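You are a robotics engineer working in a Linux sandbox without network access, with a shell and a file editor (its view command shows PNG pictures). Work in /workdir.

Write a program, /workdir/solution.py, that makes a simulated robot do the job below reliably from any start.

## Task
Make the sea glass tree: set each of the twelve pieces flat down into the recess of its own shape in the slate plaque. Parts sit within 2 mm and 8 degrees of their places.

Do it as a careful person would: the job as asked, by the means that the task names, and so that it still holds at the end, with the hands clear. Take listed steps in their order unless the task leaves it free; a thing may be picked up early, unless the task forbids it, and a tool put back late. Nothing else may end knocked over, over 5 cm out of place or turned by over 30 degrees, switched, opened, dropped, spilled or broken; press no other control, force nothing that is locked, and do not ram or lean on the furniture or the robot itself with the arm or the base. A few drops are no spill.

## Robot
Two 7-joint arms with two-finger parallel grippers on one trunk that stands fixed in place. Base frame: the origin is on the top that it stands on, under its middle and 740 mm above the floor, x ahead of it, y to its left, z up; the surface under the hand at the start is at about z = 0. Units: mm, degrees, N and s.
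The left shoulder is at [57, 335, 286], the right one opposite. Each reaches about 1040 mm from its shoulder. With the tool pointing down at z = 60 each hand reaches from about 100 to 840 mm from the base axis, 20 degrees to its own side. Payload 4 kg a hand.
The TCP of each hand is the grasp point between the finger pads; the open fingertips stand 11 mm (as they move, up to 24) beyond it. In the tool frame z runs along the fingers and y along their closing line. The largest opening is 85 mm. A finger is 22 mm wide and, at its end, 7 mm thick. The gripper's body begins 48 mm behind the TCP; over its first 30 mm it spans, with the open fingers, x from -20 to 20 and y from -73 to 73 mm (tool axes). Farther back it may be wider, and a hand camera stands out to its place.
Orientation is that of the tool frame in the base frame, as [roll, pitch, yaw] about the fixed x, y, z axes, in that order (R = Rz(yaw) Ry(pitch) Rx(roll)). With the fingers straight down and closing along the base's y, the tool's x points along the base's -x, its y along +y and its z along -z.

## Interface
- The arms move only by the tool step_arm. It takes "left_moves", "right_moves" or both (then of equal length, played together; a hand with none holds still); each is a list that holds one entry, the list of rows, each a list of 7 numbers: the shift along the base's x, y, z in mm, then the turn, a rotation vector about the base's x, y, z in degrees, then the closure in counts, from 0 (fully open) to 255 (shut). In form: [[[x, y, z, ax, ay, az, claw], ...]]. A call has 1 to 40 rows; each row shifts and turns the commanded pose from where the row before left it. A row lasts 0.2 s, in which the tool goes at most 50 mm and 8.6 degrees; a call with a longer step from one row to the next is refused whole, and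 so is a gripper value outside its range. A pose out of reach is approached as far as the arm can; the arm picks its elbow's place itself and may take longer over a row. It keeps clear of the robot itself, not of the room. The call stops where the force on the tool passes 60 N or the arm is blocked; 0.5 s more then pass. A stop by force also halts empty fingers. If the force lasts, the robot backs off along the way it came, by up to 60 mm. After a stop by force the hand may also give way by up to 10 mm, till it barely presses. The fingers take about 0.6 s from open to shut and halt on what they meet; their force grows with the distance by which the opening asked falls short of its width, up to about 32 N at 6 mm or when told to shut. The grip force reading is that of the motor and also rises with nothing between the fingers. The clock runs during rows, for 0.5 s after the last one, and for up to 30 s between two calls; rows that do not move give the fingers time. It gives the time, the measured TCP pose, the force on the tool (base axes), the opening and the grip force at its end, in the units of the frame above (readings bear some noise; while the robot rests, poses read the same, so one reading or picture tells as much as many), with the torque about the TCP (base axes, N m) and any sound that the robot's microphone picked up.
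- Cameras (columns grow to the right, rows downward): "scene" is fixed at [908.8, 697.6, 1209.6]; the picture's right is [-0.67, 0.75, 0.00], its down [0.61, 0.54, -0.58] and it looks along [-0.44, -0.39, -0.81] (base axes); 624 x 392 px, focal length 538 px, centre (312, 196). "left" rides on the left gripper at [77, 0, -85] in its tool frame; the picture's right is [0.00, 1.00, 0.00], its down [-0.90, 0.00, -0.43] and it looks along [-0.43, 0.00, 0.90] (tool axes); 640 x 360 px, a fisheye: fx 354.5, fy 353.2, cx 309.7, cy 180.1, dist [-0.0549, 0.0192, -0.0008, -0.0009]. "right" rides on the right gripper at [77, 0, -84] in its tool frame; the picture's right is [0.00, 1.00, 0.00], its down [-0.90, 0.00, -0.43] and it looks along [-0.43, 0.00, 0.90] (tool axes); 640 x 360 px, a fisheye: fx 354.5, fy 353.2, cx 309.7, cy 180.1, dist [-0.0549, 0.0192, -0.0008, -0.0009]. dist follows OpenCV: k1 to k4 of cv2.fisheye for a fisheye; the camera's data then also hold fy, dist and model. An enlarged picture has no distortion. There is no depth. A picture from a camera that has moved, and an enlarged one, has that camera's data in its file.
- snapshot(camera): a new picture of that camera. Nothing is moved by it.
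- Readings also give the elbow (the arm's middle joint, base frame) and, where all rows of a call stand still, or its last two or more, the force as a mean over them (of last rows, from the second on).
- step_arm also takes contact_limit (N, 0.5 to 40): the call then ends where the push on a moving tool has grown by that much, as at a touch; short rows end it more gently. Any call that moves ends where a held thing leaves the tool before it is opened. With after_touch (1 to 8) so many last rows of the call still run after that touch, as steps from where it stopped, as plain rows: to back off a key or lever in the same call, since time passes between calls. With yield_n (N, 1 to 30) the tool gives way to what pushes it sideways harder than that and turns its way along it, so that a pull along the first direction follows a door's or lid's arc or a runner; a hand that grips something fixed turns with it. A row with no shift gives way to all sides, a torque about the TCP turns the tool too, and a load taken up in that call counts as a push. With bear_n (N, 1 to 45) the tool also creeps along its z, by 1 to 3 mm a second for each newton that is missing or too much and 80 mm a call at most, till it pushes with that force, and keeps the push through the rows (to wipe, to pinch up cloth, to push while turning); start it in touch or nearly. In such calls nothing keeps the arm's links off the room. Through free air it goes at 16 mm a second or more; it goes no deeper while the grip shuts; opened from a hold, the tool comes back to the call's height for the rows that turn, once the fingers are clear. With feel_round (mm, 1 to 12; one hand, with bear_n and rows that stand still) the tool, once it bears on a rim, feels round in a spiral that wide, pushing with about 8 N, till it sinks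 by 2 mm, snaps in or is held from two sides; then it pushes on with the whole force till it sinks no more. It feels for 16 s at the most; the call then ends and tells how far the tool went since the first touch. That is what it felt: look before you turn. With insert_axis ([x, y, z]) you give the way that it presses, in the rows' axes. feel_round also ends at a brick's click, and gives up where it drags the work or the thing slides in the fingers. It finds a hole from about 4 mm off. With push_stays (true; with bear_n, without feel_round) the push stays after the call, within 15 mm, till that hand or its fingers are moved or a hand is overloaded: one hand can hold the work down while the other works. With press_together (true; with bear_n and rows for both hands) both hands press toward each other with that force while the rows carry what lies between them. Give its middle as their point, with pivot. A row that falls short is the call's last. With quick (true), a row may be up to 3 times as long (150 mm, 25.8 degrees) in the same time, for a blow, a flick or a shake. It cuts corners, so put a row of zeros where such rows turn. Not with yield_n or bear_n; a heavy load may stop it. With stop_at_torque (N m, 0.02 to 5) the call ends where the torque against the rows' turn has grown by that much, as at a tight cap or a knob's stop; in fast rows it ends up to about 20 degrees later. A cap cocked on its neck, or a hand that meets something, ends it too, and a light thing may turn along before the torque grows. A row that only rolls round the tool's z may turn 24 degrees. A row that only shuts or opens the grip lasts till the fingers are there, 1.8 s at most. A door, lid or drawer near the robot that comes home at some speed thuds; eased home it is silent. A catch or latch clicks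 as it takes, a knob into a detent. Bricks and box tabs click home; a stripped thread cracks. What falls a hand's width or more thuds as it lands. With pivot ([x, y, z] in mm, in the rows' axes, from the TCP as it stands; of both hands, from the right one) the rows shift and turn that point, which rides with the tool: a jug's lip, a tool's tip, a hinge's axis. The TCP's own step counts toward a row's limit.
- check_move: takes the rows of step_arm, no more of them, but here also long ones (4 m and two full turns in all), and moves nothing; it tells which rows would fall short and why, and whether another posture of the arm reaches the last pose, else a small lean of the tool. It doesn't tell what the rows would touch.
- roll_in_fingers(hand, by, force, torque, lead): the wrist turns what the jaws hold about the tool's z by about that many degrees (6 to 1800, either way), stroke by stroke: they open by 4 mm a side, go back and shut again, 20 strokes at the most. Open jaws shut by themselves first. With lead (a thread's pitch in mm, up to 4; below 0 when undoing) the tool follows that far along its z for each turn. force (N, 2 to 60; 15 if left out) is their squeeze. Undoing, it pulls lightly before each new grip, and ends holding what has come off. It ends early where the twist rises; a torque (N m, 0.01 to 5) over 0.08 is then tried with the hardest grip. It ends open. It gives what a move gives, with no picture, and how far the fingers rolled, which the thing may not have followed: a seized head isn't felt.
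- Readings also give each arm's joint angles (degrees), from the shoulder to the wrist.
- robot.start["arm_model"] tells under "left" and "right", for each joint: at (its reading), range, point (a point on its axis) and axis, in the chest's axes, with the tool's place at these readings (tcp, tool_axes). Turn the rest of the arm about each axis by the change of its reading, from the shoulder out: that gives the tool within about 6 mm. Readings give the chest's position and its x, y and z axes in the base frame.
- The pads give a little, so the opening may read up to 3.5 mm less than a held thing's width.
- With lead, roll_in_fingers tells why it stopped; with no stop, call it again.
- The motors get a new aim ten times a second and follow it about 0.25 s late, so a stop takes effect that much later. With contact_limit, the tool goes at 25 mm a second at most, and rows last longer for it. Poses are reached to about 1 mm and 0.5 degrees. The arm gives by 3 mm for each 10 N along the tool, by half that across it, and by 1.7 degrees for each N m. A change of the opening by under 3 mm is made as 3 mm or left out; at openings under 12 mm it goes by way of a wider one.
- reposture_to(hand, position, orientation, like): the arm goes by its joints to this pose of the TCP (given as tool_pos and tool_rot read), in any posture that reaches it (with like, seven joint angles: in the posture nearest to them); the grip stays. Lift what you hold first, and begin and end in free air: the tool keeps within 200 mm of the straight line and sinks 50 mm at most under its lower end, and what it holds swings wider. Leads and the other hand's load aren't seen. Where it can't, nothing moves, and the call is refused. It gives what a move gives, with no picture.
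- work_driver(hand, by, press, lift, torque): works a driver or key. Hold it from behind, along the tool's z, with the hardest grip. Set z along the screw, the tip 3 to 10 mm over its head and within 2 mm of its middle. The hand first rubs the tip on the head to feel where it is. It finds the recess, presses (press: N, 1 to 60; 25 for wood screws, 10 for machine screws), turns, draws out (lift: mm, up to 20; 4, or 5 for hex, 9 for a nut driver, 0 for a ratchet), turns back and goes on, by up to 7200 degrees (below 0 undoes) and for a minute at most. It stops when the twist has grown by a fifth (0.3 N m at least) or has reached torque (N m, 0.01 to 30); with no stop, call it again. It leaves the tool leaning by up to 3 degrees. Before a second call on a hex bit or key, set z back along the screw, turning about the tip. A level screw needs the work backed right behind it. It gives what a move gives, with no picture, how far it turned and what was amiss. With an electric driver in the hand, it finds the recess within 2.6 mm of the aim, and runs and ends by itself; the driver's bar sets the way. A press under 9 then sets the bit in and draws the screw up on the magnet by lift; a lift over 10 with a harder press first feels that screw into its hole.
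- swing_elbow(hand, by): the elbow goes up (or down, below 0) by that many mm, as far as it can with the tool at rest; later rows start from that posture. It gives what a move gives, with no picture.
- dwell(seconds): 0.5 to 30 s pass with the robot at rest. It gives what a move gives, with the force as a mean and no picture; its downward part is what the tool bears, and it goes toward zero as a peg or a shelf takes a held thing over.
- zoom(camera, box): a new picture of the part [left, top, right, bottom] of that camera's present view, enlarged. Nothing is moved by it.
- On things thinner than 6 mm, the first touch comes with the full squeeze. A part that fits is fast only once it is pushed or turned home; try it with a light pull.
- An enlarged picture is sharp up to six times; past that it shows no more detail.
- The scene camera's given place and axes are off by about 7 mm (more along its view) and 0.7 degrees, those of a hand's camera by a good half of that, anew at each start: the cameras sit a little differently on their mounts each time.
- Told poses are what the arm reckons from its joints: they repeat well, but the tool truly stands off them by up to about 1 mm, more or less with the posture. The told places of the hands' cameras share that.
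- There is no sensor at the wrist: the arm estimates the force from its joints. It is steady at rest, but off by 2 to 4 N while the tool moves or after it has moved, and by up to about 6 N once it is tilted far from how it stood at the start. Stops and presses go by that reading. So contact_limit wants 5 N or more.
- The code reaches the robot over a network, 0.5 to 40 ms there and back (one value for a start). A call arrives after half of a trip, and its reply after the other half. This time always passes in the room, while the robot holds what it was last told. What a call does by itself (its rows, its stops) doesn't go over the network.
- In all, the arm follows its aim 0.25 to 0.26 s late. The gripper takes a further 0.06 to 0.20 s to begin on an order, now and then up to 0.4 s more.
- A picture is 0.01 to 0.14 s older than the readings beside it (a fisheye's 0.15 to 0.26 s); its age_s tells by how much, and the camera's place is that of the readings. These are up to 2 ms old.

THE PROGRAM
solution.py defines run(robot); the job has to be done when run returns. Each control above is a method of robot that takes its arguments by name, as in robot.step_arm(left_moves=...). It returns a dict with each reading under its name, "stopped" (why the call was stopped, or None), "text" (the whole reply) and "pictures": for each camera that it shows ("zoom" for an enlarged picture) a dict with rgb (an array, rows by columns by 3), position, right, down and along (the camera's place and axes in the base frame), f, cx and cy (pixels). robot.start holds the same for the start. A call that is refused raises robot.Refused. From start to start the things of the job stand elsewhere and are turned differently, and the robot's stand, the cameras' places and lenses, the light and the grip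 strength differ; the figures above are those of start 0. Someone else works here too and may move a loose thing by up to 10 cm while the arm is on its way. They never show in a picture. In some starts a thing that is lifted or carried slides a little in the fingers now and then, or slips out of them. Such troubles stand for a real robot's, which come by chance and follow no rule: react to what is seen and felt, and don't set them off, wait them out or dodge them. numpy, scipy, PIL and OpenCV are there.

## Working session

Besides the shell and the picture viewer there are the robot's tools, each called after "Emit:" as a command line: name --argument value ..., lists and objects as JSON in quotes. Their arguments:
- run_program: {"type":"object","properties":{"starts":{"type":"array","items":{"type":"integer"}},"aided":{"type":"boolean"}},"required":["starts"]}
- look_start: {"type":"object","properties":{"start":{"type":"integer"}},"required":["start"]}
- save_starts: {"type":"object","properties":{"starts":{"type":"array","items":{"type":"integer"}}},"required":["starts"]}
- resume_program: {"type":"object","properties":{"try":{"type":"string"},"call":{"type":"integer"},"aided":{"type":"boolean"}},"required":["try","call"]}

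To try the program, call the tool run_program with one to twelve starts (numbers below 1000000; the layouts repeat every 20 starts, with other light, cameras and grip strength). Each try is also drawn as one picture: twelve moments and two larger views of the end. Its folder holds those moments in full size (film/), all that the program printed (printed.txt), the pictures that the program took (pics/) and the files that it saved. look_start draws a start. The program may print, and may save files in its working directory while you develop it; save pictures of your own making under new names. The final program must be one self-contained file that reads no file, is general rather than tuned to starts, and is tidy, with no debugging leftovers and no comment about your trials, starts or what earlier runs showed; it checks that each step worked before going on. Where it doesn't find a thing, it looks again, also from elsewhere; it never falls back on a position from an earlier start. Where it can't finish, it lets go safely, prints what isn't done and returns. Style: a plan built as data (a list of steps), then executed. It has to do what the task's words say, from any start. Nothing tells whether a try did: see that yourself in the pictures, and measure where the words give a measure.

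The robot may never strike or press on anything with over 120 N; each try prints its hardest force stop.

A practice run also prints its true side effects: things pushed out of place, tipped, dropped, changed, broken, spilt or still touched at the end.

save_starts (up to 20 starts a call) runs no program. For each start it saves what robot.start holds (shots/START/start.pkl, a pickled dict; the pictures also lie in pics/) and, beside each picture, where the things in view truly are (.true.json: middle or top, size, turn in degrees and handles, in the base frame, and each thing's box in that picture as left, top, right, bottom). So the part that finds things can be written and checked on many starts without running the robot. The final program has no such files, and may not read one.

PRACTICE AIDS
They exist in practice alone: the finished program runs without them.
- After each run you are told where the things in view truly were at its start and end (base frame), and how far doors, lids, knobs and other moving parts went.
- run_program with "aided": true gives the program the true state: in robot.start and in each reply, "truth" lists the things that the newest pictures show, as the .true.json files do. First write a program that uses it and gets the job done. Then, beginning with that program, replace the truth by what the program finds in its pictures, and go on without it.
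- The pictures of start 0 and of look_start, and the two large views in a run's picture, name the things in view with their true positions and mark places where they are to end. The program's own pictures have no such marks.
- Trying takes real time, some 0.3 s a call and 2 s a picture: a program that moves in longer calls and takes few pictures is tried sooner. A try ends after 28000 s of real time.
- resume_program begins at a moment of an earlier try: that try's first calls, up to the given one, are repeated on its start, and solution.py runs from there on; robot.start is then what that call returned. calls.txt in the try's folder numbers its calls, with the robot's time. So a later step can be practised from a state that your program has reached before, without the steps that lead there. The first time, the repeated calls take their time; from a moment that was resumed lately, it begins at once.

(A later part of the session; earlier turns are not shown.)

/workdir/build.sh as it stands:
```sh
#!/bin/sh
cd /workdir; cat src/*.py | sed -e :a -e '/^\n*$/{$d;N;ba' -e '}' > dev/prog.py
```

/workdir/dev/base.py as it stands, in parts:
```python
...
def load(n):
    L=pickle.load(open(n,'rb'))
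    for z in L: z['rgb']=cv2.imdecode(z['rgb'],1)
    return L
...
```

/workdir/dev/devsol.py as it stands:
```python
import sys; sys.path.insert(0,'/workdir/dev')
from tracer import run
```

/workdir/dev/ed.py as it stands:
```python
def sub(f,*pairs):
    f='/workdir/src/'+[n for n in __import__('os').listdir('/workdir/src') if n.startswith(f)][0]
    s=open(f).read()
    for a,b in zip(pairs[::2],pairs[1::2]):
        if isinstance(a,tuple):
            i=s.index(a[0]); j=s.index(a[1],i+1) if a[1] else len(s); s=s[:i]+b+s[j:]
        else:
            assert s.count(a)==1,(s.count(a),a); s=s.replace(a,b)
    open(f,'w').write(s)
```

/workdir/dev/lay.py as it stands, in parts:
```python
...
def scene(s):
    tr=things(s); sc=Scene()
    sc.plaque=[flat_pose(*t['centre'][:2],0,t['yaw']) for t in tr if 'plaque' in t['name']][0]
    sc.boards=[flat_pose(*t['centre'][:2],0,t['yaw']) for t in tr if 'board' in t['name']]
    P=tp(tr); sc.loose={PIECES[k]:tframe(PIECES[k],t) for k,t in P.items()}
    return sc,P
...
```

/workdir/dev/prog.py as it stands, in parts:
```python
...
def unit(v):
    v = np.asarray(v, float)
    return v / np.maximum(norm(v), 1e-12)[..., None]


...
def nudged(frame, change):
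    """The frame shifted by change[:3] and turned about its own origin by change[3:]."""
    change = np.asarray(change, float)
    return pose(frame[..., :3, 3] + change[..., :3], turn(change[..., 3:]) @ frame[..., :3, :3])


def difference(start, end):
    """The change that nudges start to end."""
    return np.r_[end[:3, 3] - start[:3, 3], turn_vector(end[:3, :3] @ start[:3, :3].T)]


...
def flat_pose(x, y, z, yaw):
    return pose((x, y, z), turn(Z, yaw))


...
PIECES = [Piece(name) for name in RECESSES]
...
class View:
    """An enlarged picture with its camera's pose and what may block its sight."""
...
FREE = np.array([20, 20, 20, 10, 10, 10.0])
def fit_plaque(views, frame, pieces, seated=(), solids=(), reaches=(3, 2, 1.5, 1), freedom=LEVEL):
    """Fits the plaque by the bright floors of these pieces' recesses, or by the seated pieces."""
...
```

Emit:
run_program --starts '[21,23,24,26,27,30]'

```text
start 21: the program ran to its end; ended at 919 s after 640 calls; force stops 0; side effects: none; picture: runs/018_start21/film.png
truly, at the start (base frame, mm): slate plaque middle [269.0, -45.0, 8.0], turned 90.0 degrees; sea glass piece middle [208.0, -210.0, 25.0], turned 120.0 degrees; sea glass piece middle [426.0, -271.0, 7.0], turned 170.0 degrees; sea glass piece middle [237.0, 108.0, 13.0], turned 1.0 degrees; sea glass piece middle [339.0, -312.0, 25.0], turned -155.0 degrees; sea glass piece middle [165.0, 83.0, 7.0], turned 49.0 degrees; sea glass piece middle [170.0, 194.0, 25.0], turned 30.0 degrees; sea glass piece middle [364.0, 338.0, 7.0], turned 36.0 degrees; sea glass piece middle [449.0, 217.0, 7.0], turned -73.0 degrees; sea glass piece middle [147.0, -332.0, 18.0], turned -64.0 degrees; sea glass piece middle [334.0, -254.0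, 25.0], turned -139.0 degrees; sea glass piece middle [114.0, -215.0, 7.0], turned -140.0 degrees; sea glass piece middle [410.0, 111.0, 7.0], turned -135.0 degrees; second glass board middle [280.0, 210.0, 9.0], turned 90.0 degrees; first glass board middle [275.0, -272.0, 9.0], turned 90.0 degrees
truly, at the end (base frame, mm): slate plaque middle [269.0, -45.0, 8.0], turned 90.0 degrees; sea glass piece middle [154.0, -45.0, 18.0], turned 89.0 degrees; sea glass piece middle [201.0, -45.0, 18.0], turned 90.0 degrees; sea glass piece middle [248.0, -74.0, 18.0], turned 90.0 degrees; sea glass piece middle [246.0, -15.0, 18.0], turned 91.0 degrees; sea glass piece middle [289.0, -101.0, 18.0], turned 90.0 degrees; sea glass piece middle [293.0, -45.0, 18.0], turned 89.0 degrees; sea glass piece middle [293.0, 10.0, 18.0], turned 90.0 degrees; sea glass piece middle [336.0, -128.0, 18.0], turned 90.0 degrees; sea glass piece middle [337.0, -72.0, 18.0], turned 89.0 degrees; sea glass piece middle [338.0, -19.0, 18.0], turned 89.0 degrees; sea glass piece middle [336.0, 39.0, 18.0], turned 90.0 degrees; sea glass piece middle [383.0, -47.0, 18.0], turned 90.0 degrees; first glass board middle [275.0, -272.0, 9.0], turned 90.0 degrees; second glass board middle [280.0, 210.0, 9.0], turned 90.0 degrees
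All twelve pieces sit in their recesses.

start 23: the program ran to its end; ended at 780 s after 553 calls; force stops 0; side effects: none; picture: runs/018_start23/film.png
truly, at the start (base frame, mm): slate plaque middle [265.0, 65.0, 8.0], turned 90.0 degrees; sea glass piece middle [166.0, -84.0, 14.0], turned 169.0 degrees; sea glass piece middle [421.0, -169.0, 7.0], turned -80.0 degrees; sea glass piece middle [264.0, 235.0, 25.0], turned 93.0 degrees; sea glass piece middle [197.0, -284.0, 7.0], turned 180.0 degrees; sea glass piece middle [200.0, 226.0, 25.0], turned -28.0 degrees; sea glass piece middle [209.0, 403.0, 8.0], turned -164.0 degrees; sea glass piece middle [318.0, 421.0, 7.0], turned -168.0 degrees; sea glass piece middle [357.0, 341.0, 25.0], turned 121.0 degrees; sea glass piece middle [276.0, -210.0, 25.0], turned 147.0 degrees; sea glass piece middle [316.0, -76.0, 7.0], turned -15.0 degrees; sea glass piece middle [223.0, -173.0, 25.0], turned 80.0 degrees; sea glass piece middle [150.0, 351.0, 25.0], turned 41.0 degrees; first glass board middle [280.0, -180.0, 9.0], turned 90.0 degrees; second glass board middle [252.0, 301.0, 9.0], turned 95.0 degrees
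truly, at the end (base frame, mm): slate plaque middle [265.0, 65.0, 8.0], turned 90.0 degrees; sea glass piece middle [151.0, 66.0, 18.0], turned 90.0 degrees; sea glass piece middle [197.0, 65.0, 18.0], turned 90.0 degrees; sea glass piece middle [243.0, 38.0, 18.0], turned 91.0 degrees; sea glass piece middle [242.0, 94.0, 18.0], turned 90.0 degrees; sea glass piece middle [286.0, 9.0, 18.0], turned 90.0 degrees; sea glass piece middle [289.0, 65.0, 18.0], turned 91.0 degrees; sea glass piece middle [288.0, 120.0, 18.0], turned 90.0 degrees; sea glass piece middle [332.0, -16.0, 18.0], turned 90.0 degrees; sea glass piece middle [333.0, 38.0, 18.0], turned 91.0 degrees; sea glass piece middle [334.0, 92.0, 18.0], turned 90.0 degrees; sea glass piece middle [331.0, 150.0, 18.0], turned 90.0 degrees; sea glass piece middle [378.0, 64.0, 18.0], turned 90.0 degrees; second glass board middle [252.0, 301.0, 9.0], turned 95.0 degrees; first glass board middle [280.0, -180.0, 9.0], turned 90.0 degrees
All twelve pieces sit in their recesses.

start 24: the program ran to its end; ended at 644 s after 376 calls; force stops 0; side effects: none; picture: runs/018_start24/film.png
truly, at the start (base frame, mm): slate plaque middle [265.0, 15.0, 8.0], turned 90.0 degrees; sea glass piece middle [286.0, -134.0, 7.0], turned 117.0 degrees; sea glass piece middle [383.0, -366.0, 15.0], turned -2.0 degrees; sea glass piece middle [379.0, 217.0, 11.0], turned 158.0 degrees; sea glass piece middle [258.0, -305.0, 25.0], turned -94.0 degrees; sea glass piece middle [259.0, 262.0, 25.0], turned -13.0 degrees; sea glass piece middle [225.0, 332.0, 25.0], turned 7.0 degrees; sea glass piece middle [369.0, 347.0, 25.0], turned -156.0 degrees; sea glass piece middle [366.0, 423.0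, 7.0], turned -88.0 degrees; sea glass piece middle [179.0, -272.0, 25.0], turned -114.0 degrees; sea glass piece middle [257.0, -252.0, 25.0], turned -97.0 degrees; sea glass piece middle [189.0, -173.0, 25.0], turned -65.0 degrees; sea glass piece middle [149.0, 322.0, 25.0], turned 63.0 degrees; first glass board middle [284.0, -247.0, 9.0], turned 84.0 degrees; second glass board middle [261.0, 302.0, 9.0], turned 98.0 degrees
truly, at the end (base frame, mm): slate plaque middle [265.0, 15.0, 8.0], turned 90.0 degrees; sea glass piece middle [286.0, -134.0, 7.0], turned 117.0 degrees; sea glass piece middle [383.0, -366.0, 15.0], turned -2.0 degrees; sea glass piece middle [379.0, 217.0, 11.0], turned 158.0 degrees; sea glass piece middle [258.0, -305.0, 25.0], turned -94.0 degrees; sea glass piece middle [259.0, 262.0, 25.0], turned -13.0 degrees; sea glass piece middle [225.0, 332.0, 25.0], turned 7.0 degrees; sea glass piece middle [369.0, 347.0, 25.0], turned -156.0 degrees; sea glass piece middle [366.0, 423.0, 7.0], turned -88.0 degrees; sea glass piece middle [179.0, -272.0, 25.0], turned -114.0 degrees; sea glass piece middle [257.0, -252.0, 25.0], turned -97.0 degrees; sea glass piece middle [189.0, -173.0, 25.0], turned -65.0 degrees; sea glass piece middle [149.0, 322.0, 25.0], turned 63.0 degrees; first glass board middle [284.0, -247.0, 9.0], turned 84.0 degrees
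survey: the plaque is not where it seemed to be
survey: the plaque is not where it seemed to be
survey: the plaque is not where it seemed to be
survey: the plaque is not where it seemed to be
survey: the plaque is not where it seemed to be
survey: the plaque is not where it seemed to be
Not in its recess: yellow star, green tip, aqua wedge, white wedge, green sail, blue bar, aqua hexagon, aqua sail, white block, green pentagon, blue sail, brown trunk

start 26: the program ran to its end; ended at 769 s after 556 calls; force stops 0; side effects: none; picture: runs/018_start26/film.png
truly, at the start (base frame, mm): slate plaque middle [317.0, -18.0, 8.0], turned 87.0 degrees; sea glass piece middle [455.0, -248.0, 17.0], turned -90.0 degrees; sea glass piece middle [477.0, -307.0, 7.0], turned -172.0 degrees; sea glass piece middle [337.0, 188.0, 25.0], turned 147.0 degrees; sea glass piece middle [193.0, -174.0, 9.0], turned 97.0 degrees; sea glass piece middle [211.0, 259.0, 18.0], turned 175.0 degrees; sea glass piece middle [330.0, 286.0, 25.0], turned -98.0 degrees; sea glass piece middle [415.0, 264.0, 25.0], turned 160.0 degrees; sea glass piece middle [434.0, 335.0, 7.0], turned 126.0 degrees; sea glass piece middle [324.0, -332.0, 25.0], turned -115.0 degrees; sea glass piece middle [265.0, -369.0, 18.0], turned 80.0 degrees; sea glass piece middle [255.0, -209.0, 25.0], turned -77.0 degrees; sea glass piece middle [231.0, 332.0, 7.0], turned -2.0 degrees; first glass board middle [326.0, -274.0, 9.0], turned 92.0 degrees; second glass board middle [338.0, 227.0, 9.0], turned 87.0 degrees
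truly, at the end (base frame, mm): slate plaque middle [317.0, -18.0, 8.0], turned 87.0 degrees; sea glass piece middle [203.0, -12.0, 18.0], turned 88.0 degrees; sea glass piece middle [250.0, -16.0, 18.0], turned 86.0 degrees; sea glass piece middle [294.0, -44.0, 18.0], turned 87.0 degrees; sea glass piece middle [296.0, 12.0, 18.0], turned 87.0 degrees; sea glass piece middle [336.0, -75.0, 18.0], turned 88.0 degrees; sea glass piece middle [342.0, -19.0, 18.0], turned 87.0 degrees; sea glass piece middle [343.0, 35.0, 18.0], turned 88.0 degrees; sea glass piece middle [380.0, -103.0, 18.0], turned 88.0 degrees; sea glass piece middle [384.0, -48.0, 18.0], turned 86.0 degrees; sea glass piece middle [388.0, 5.0, 18.0], turned 87.0 degrees; sea glass piece middle [387.0, 63.0, 18.0], turned 88.0 degrees; sea glass piece middle [430.0, -25.0, 18.0], turned 87.0 degrees; first glass board middle [326.0, -274.0, 9.0], turned 92.0 degrees
pick (left arm, blue sail): it no longer lies as it did
All twelve pieces sit in their recesses.

start 27: the program ran to its end; ended at 827 s after 564 calls; force stops 0; side effects: none; picture: runs/018_start27/film.png
truly, at the start (base frame, mm): slate plaque middle [253.0, -38.0, 8.0], turned -79.0 degrees; sea glass piece middle [390.0, -258.0, 25.0], turned 140.0 degrees; sea glass piece middle [400.0, -379.0, 25.0], turned 2.0 degrees; sea glass piece middle [199.0, 188.0, 25.0], turned 74.0 degrees; sea glass piece middle [278.0, -396.0, 25.0], turned 112.0 degrees; sea glass piece middle [189.0, 81.0, 7.0], turned 37.0 degrees; sea glass piece middle [298.0, 236.0, 25.0], turned 124.0 degrees; sea glass piece middle [436.0, 198.0, 7.0], turned -64.0 degrees; sea glass piece middle [355.0, 170.0, 25.0],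 turned 70.0 degrees; sea glass piece middle [224.0, -379.0, 25.0], turned -168.0 degrees; sea glass piece middle [293.0, -200.0, 7.0], turned 179.0 degrees; sea glass piece middle [212.0, -318.0, 25.0], turned -78.0 degrees; sea glass piece middle [289.0, 155.0, 25.0], turned -31.0 degrees; second glass board middle [280.0, 210.0, 9.0], turned 90.0 degrees; first glass board middle [289.0, -319.0, 9.0], turned 95.0 degrees
truly, at the end (base frame, mm): slate plaque middle [253.0, -38.0, 8.0], turned -79.0 degrees; sea glass piece middle [366.0, -17.0, 18.0], turned -80.0 degrees; sea glass piece middle [320.0, -25.0, 18.0], turned -79.0 degrees; sea glass piece middle [268.0, -7.0, 18.0], turned -79.0 degrees; sea glass piece middle [281.0, -62.0, 18.0], turned -79.0 degrees; sea glass piece middle [222.0, 13.0, 18.0], turned -79.0 degrees; sea glass piece middle [229.0, -43.0, 18.0], turned -79.0 degrees; sea glass piece middle [241.0, -98.0, 18.0], turned -79.0 degrees; sea glass piece middle [172.0, 29.0, 18.0], turned -79.0 degrees; sea glass piece middle [181.0, -24.0, 18.0], turned -81.0 degrees; sea glass piece middle [191.0, -77.0, 18.0], turned -79.0 degrees; sea glass piece middle [204.0, -134.0, 18.0], turned -79.0 degrees; sea glass piece middle [142.0, -58.0, 18.0], turned -79.0 degrees; first glass board middle [289.0, -319.0, 9.0], turned 95.0 degrees
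pick (right arm, blue bar): it no longer lies as it did
All twelve pieces sit in their recesses.

start 30: the program ran to its end; ended at 651 s after 492 calls; force stops 0; side effects: none; picture: runs/018_start30/film.png
truly, at the start (base frame, mm): slate plaque middle [310.0, -53.0, 8.0], turned 86.0 degrees; sea glass piece middle [436.0, -248.0, 25.0], turned -113.0 degrees; sea glass piece middle [438.0, -331.0, 25.0], turned -147.0 degrees; sea glass piece middle [260.0, 158.0, 25.0], turned 32.0 degrees; sea glass piece middle [302.0, -312.0, 25.0], turned -155.0 degrees; sea glass piece middle [340.0, 105.0, 15.0], turned -114.0 degrees; sea glass piece middle [273.0, 257.0, 25.0], turned -127.0 degrees; sea glass piece middle [463.0, 164.0, 7.0], turned 68.0 degrees; sea glass piece middle [412.0, 191.0, 25.0], turned -11.0 degrees; sea glass piece middle [165.0, -302.0, 7.0], turned 128.0 degrees; sea glass piece middle [372.0, -236.0, 25.0], turned 54.0 degrees; sea glass piece middle [296.0, -388.0, 7.0], turned -178.0 degrees; sea glass piece middle [195.0, 249.0, 16.0], turned 80.0 degrees; first glass board middle [330.0, -280.0, 9.0], turned 90.0 degrees; second glass board middle [328.0, 210.0, 9.0], turned 82.0 degrees
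truly, at the end (base frame, mm): slate plaque middle [310.0, -53.0, 8.0], turned 86.0 degrees; sea glass piece middle [197.0, -45.0, 18.0], turned 87.0 degrees; sea glass piece middle [243.0, -48.0, 18.0], turned 86.0 degrees; sea glass piece middle [286.0, -78.0, 18.0], turned 86.0 degrees; sea glass piece middle [289.0, -22.0, 18.0], turned 85.0 degrees; sea glass piece middle [327.0, -109.0, 18.0], turned 86.0 degrees; sea glass piece middle [335.0, -55.0, 18.0], turned 86.0 degrees; sea glass piece middle [337.0, 1.0, 18.0], turned 86.0 degrees; sea glass piece middle [371.0, -138.0, 18.0], turned 87.0 degrees; sea glass piece middle [376.0, -85.0, 18.0], turned 86.0 degrees; sea glass piece middle [381.0, -30.0, 18.0], turned 85.0 degrees; sea glass piece middle [382.0, 27.0, 18.0], turned 86.0 degrees; sea glass piece middle [423.0, -60.0, 18.0], turned 87.0 degrees; first glass board middle [330.0, -280.0, 9.0], turned 90.0 degrees; second glass board middle [328.0, 210.0, 9.0], turned 82.0 degrees
All twelve pieces sit in their recesses.
```

```bash
cd /workdir && ls runs/018_start24/pics | head -60 | tr '\n' ' '; head -50 runs/018_start24/calls.txt | cut -c1-110 | tail -28; python3 - <<'E'
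import glob,cv2,numpy as np
fs=sorted(glob.glob('/workdir/runs/018_start24/pics/*zoom*.png'))[:24]
ims=[cv2.resize(cv2.imread(f),(240,240),interpolation=cv2.INTER_AREA) for f in fs]
for im,f in zip(ims,fs): cv2.putText(im,f.split('/')[-1][:4],(3,14),0,.5,(0,255,255),1)
cv2.imwrite('/workdir/pics/a.png',np.vstack([np.hstack(ims[i:i+6]) for i in range(0,24,6)]))
E
```

```text
000_left.json 000_left.png 000_right.json 000_right.png 000_scene.json 000_scene.png 006_zoom.json 006_zoom.png 007_zoom.json 007_zoom.png 011_zoom.json 011_zoom.png 012_zoom.json 012_zoom.png 015_zoom.json 015_zoom.png 016_zoom.json 016_zoom.png 029_zoom.json 029_zoom.png 030_zoom.json 030_zoom.png 033_zoom.json 033_zoom.png 034_zoom.json 034_zoom.png 038_zoom.json 038_zoom.png 039_zoom.json 039_zoom.png 043_zoom.json 043_zoom.png 047_zoom.json 047_zoom.png 051_zoom.json 051_zoom.png 055_zoom.json 055_zoom.png 061_zoom.json 061_zoom.png 065_zoom.json 065_zoom.png 069_zoom.json 069_zoom.png 074_zoom.json 074_zoom.png 078_zoom.json 078_zoom.png 081_zoom.json 081_zoom.png 086_zoom.json 086_zoom.png 089_zoom.json 089_zoom.png 090_zoom.json 090_zoom.png 094_zoom.json 094_zoom.png 095_zoom.json 095_zoom.png 23 44.8 s step_arm
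24 44.8 s zoom
25 44.8 s zoom
26 44.9 s check_move
27 48.4 s step_arm
28 48.4 s zoom
29 48.4 s zoom
30 48.5 s check_move
31 52.0 s step_arm
32 52.0 s zoom
33 52.0 s zoom
34 57.0 s check_move
35 60.2 s step_arm
36 60.2 s zoom
37 60.3 s check_move
38 66.1 s step_arm
39 66.1 s zoom
40 66.1 s check_move
41 73.3 s step_arm
42 73.4 s zoom
43 73.4 s check_move
44 82.0 s step_arm
45 82.0 s zoom
46 82.1 s check_move
47 88.8 s step_arm
48 88.9 s check_move
49 93.0 s step_arm
50 93.0 s zoom
```

View /workdir/pics/a.png

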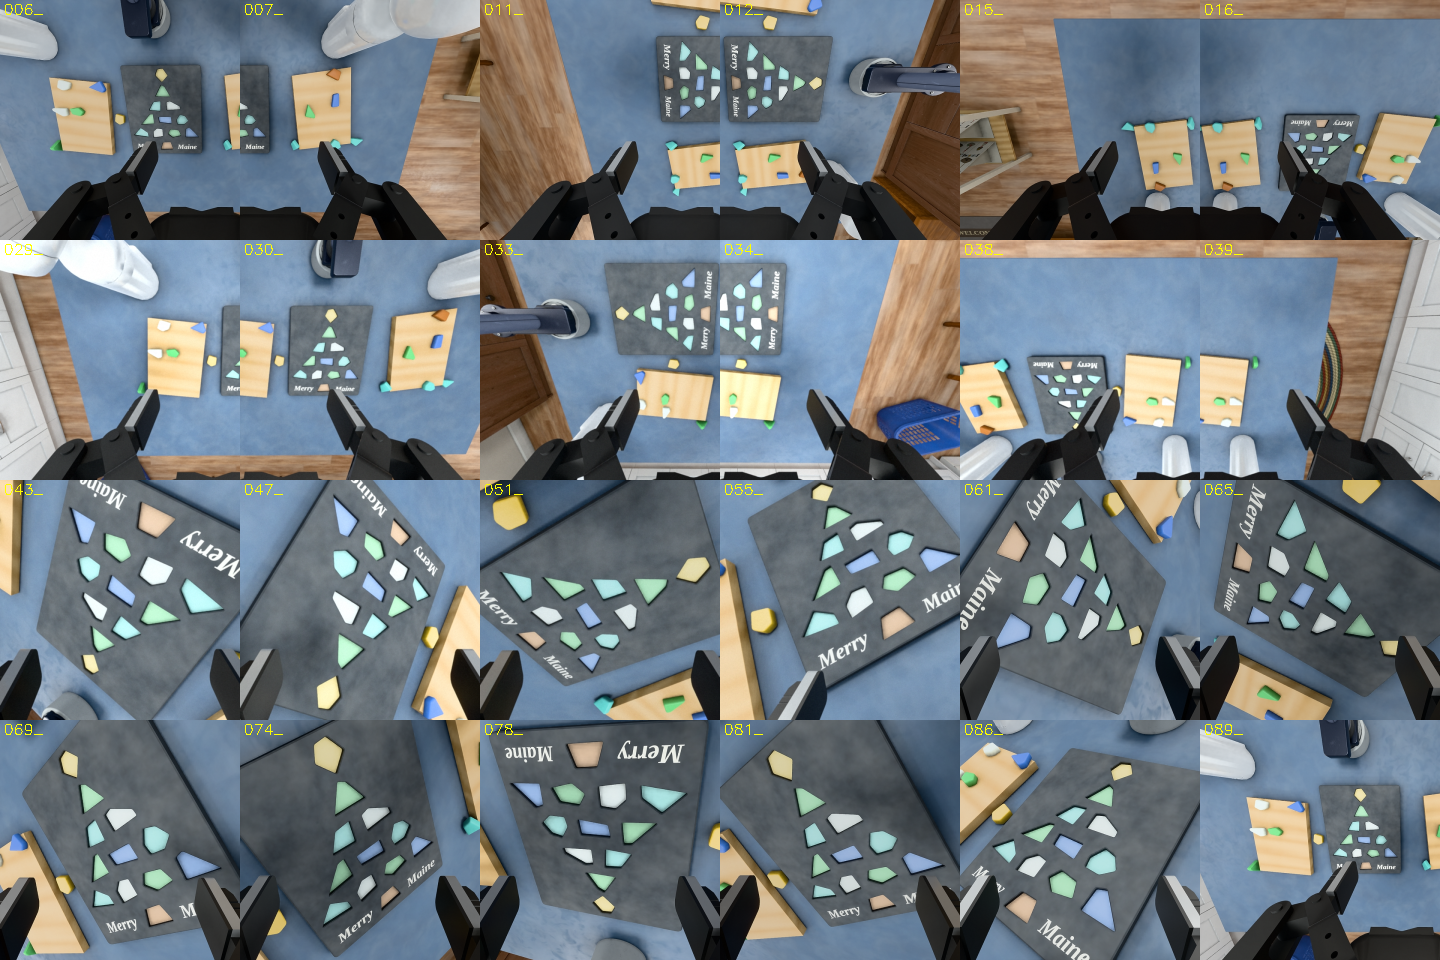

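```bash
cd /workdir/dev && cat runs 2>/dev/null; cat ../runs/018_start24/pics/061_zoom.json | head -c 600; echo; cat > t_24.py <<'E'
import json,glob,sys
from prog import *
np.set_printoptions(precision=2,suppress=True,linewidth=200)
def view(run,n):
    f=glob.glob(f'/workdir/runs/{run}/pics/{n:03d}_zoom.png')[0]
    d=json.load(open(f[:-3]+'json')); d['rgb']=cv2.imread(f)[...,::-1].copy(); return View(d)
if __name__=='__main__':
    pl=flat_pose(265,15,0,90)
    for n in (43,47,51,55,61,65,69,74,78,81,86):
        v=view('018_start24',n)
        rough=fit_plaque([v],pl,PIECES,reaches=(10,8,5,3)); fit=fit_plaque([v],rough.frame,PIECES,freedom=FREE)
        f2=fit_plaque([v],fit.frame,PIECES,freedom=FREE)
        print(n,round(rough.error,2),difference(pl,rough.frame),round(fit.error,2),round(fit.seen,2),difference(pl,fit.frame),round(f2.error,2))
E
python3 t_24.py
```

```text
{"position": [434.9, 111.9, 247.2], "right": [-0.6798, -0.3973, 0.6166], "down": [-0.5008, 0.8656, 0.0054], "along": [-0.5358, -0.305, -0.7873], "f": 635.3, "cx": 322.0, "cy": 321.1, "age_s": 0.224}
43 0.13 [ 0.39 -1.97  0.    0.    0.    0.16] 0.14 1.0 [ 0.39 -1.95  1.09  0.19  0.02  0.12] 0.14
47 0.15 [-1.46 -1.18  0.    0.    0.    0.06] 0.15 1.0 [-1.67 -0.85  2.82  0.05  0.08  0.04] 0.15
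51 0.18 [-1.53  2.4   0.    0.   -0.    0.08] 0.14 1.0 [-1.54  2.4   3.28  0.29 -0.19  0.05] 0.14
55 0.13 [ 3.03  1.52  0.    0.   -0.    0.08] 0.13 1.0 [ 3.4   1.52  0.83  0.01 -0.21  0.08] 0.14
61 0.21 [-1.62 -3.29 -0.01 -0.   -0.    0.27] 0.52 1.0 [-2.59 -6.21 -5.19 -4.85  1.56  1.48] 0.12
65 0.26 [ 2.81  4.54 -0.01 -0.    0.    0.13] 0.48 1.0 [ 2.69  7.38 -6.77  5.02  1.01  1.61] 0.12
69 0.23 [-1.95 -4.49 -0.01  0.    0.   -0.02] 0.52 1.0 [-3.1  -4.24 -2.07 -3.14  1.92 -1.16] 0.51
74 0.27 [ 2.04  2.66 -0.01  0.    0.    0.15] 0.51 1.0 [ 4.81  2.8  -7.44 -0.65 -4.64 -1.57] 0.4
78 0.22 [-2.17  5.03 -0.01 -0.   -0.    0.12] 0.5 1.0 [-3.07  6.5  -4.87  2.65  2.18 -0.46] 0.12
81 0.26 [ 0.65 -4.05 -0.01  0.    0.    0.06] 0.55 1.0 [-0.39 -0.43  0.85  0.44 -2.79  1.73] 0.51
86 0.19 [-2.81 -5.77 -0.    0.    0.   -0.01] 0.11 1.0 [-3.11 -6.21 -6.46  0.24  0.23 -0.12] 0.11
```

```bash
cd /workdir/dev && cat > /tmp/t.py <<'E'
from t_24 import *
pl=flat_pose(265,15,0,90)
for n in (61,69,86):
    v=view('018_start24',n)
    rough=fit_plaque([v],pl,PIECES,reaches=(10,8,5,3))
    for k in range(1,7):
        fit=fit_plaque([v],rough.frame,PIECES,freedom=FREE,reaches=(3,2,1.5,1,1,1)[:k]); print(n,k,round(fit.error,2),difference(pl,fit.frame))
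E
PYTHONPATH=. python3 /tmp/t.py
```

```text
Traceback (most recent call last):
  File "/tmp/t.py", line 1, in <module>
    from t_24 import *
  File "/workdir/dev/t_24.py", line 2, in <module>
    from prog import *
  File "/workdir/dev/prog.py", line 11, in <module>
    import cv2
ModuleNotFoundError: No module named 'cv2'
```

```bash
cd /workdir/dev && cp /tmp/t.py t_x.py && python3 t_x.py
```

```text
61 1 0.59 [-2.39 -5.03 -3.2  -3.38  1.71  0.84]
61 2 0.58 [-2.62 -5.64 -4.66 -4.53  1.8   1.25]
61 3 0.56 [-2.68 -6.08 -5.19 -4.63  1.71  1.43]
61 4 0.52 [-2.59 -6.21 -5.19 -4.85  1.56  1.48]
61 5 0.52 [-2.47 -6.29 -5.   -4.88  1.5   1.53]
61 6 0.52 [-2.35 -6.26 -4.76 -4.95  1.46  1.54]
69 1 0.58 [-2.6  -5.69 -2.56 -2.95  1.26 -0.6 ]
69 2 0.56 [-2.84 -4.71 -2.42 -3.25  1.79 -0.98]
69 3 0.54 [-3.03 -4.26 -2.11 -3.1   1.91 -1.08]
69 4 0.52 [-3.1  -4.24 -2.07 -3.14  1.92 -1.16]
69 5 0.52 [-3.1  -4.37 -2.15 -3.22  1.85 -1.18]
69 6 0.52 [-3.13 -4.37 -2.15 -3.19  1.88 -1.18]
86 1 0.36 [-3.21 -6.65 -5.32 -0.87  0.65 -0.16]
86 2 0.1 [-3.13 -6.25 -6.47  0.19  0.24 -0.13]
86 3 0.1 [-3.12 -6.22 -6.46  0.25  0.24 -0.12]
86 4 0.11 [-3.11 -6.21 -6.46  0.24  0.23 -0.12]
86 5 0.11 [-3.1  -6.17 -6.42  0.27  0.22 -0.12]
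86 6 0.1 [-3.14 -6.25 -6.51  0.23  0.25 -0.12]
```

```bash
cd /workdir/dev && cat > e_.py <<'E'
from ed import sub
sub('30','''FREE = np.array([20, 20, 20, 10, 10, 10.0])''','''UNTILTED = np.array([20, 20, 20, 0.001, 0.001, 10])
FREE = np.array([20, 20, 20, 10, 10, 10.0])''')
sub('70','''rough = fit_plaque([view], plaque, PIECES, reaches=(10, 8, 5, 3))''','''rough = fit_plaque([view], plaque, PIECES, reaches=(12, 10, 8, 5, 3), freedom=UNTILTED)''')
E
python3 e_.py; ../build.sh; cat > t_x.py <<'E'
from t_24 import *
import re,os
rng=np.random.default_rng(0)
tot={}
for run in sorted(glob.glob('/workdir/runs/01[678]_start*')):
    run=os.path.basename(run); s=int(run.split('start')[1])%20
    t=[t for t in json.load(open(f'/workdir/shots/{s}/pics/000_scene.true.json')) if 'plaque' in t['name']][0] if 0 else None
    import lay; pl=lay.scene(s)[0].plaque
    ns=sorted(int(os.path.basename(f)[:3]) for f in glob.glob(f'/workdir/runs/{run}/pics/0*_zoom.png'))[12:20]
    for n in ns:
        v=view(run,n)
        for mm in (0,5,9):
            d=unit(rng.normal(size=2))*mm; st=nudged(pl,(*d,0,0,0,rng.choice([-1,1])*mm/4))
            for name,kw in (('old',dict(reaches=(10,8,5,3))),('new',dict(reaches=(12,10,8,5,3),freedom=UNTILTED)),('new2',dict(reaches=(10,8,5,3),freedom=UNTILTED)),('z5',dict(reaches=(14,10,8,5,3),freedom=np.array([20,20,2,.001,.001,10])))):
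                r=fit_plaque([v],st,PIECES,**kw); f=fit_plaque([v],r.frame,PIECES,freedom=FREE)
                tot.setdefault((name,mm),[]).append(f.error<.25)
print({k:(int(sum(v)),len(v)) for k,v in sorted(tot.items())})
E
python3 t_x.py
```

```text
{('new', 0): (160, 160), ('new', 5): (160, 160), ('new', 9): (159, 160), ('new2', 0): (160, 160), ('new2', 5): (160, 160), ('new2', 9): (154, 160), ('old', 0): (150, 160), ('old', 5): (150, 160), ('old', 9): (146, 160), ('z5', 0): (160, 160), ('z5', 5): (160, 160), ('z5', 9): (159, 160)}
```

```bash
cd /workdir && cp dev/devsol.py solution.py
```

```text
(no output)
```

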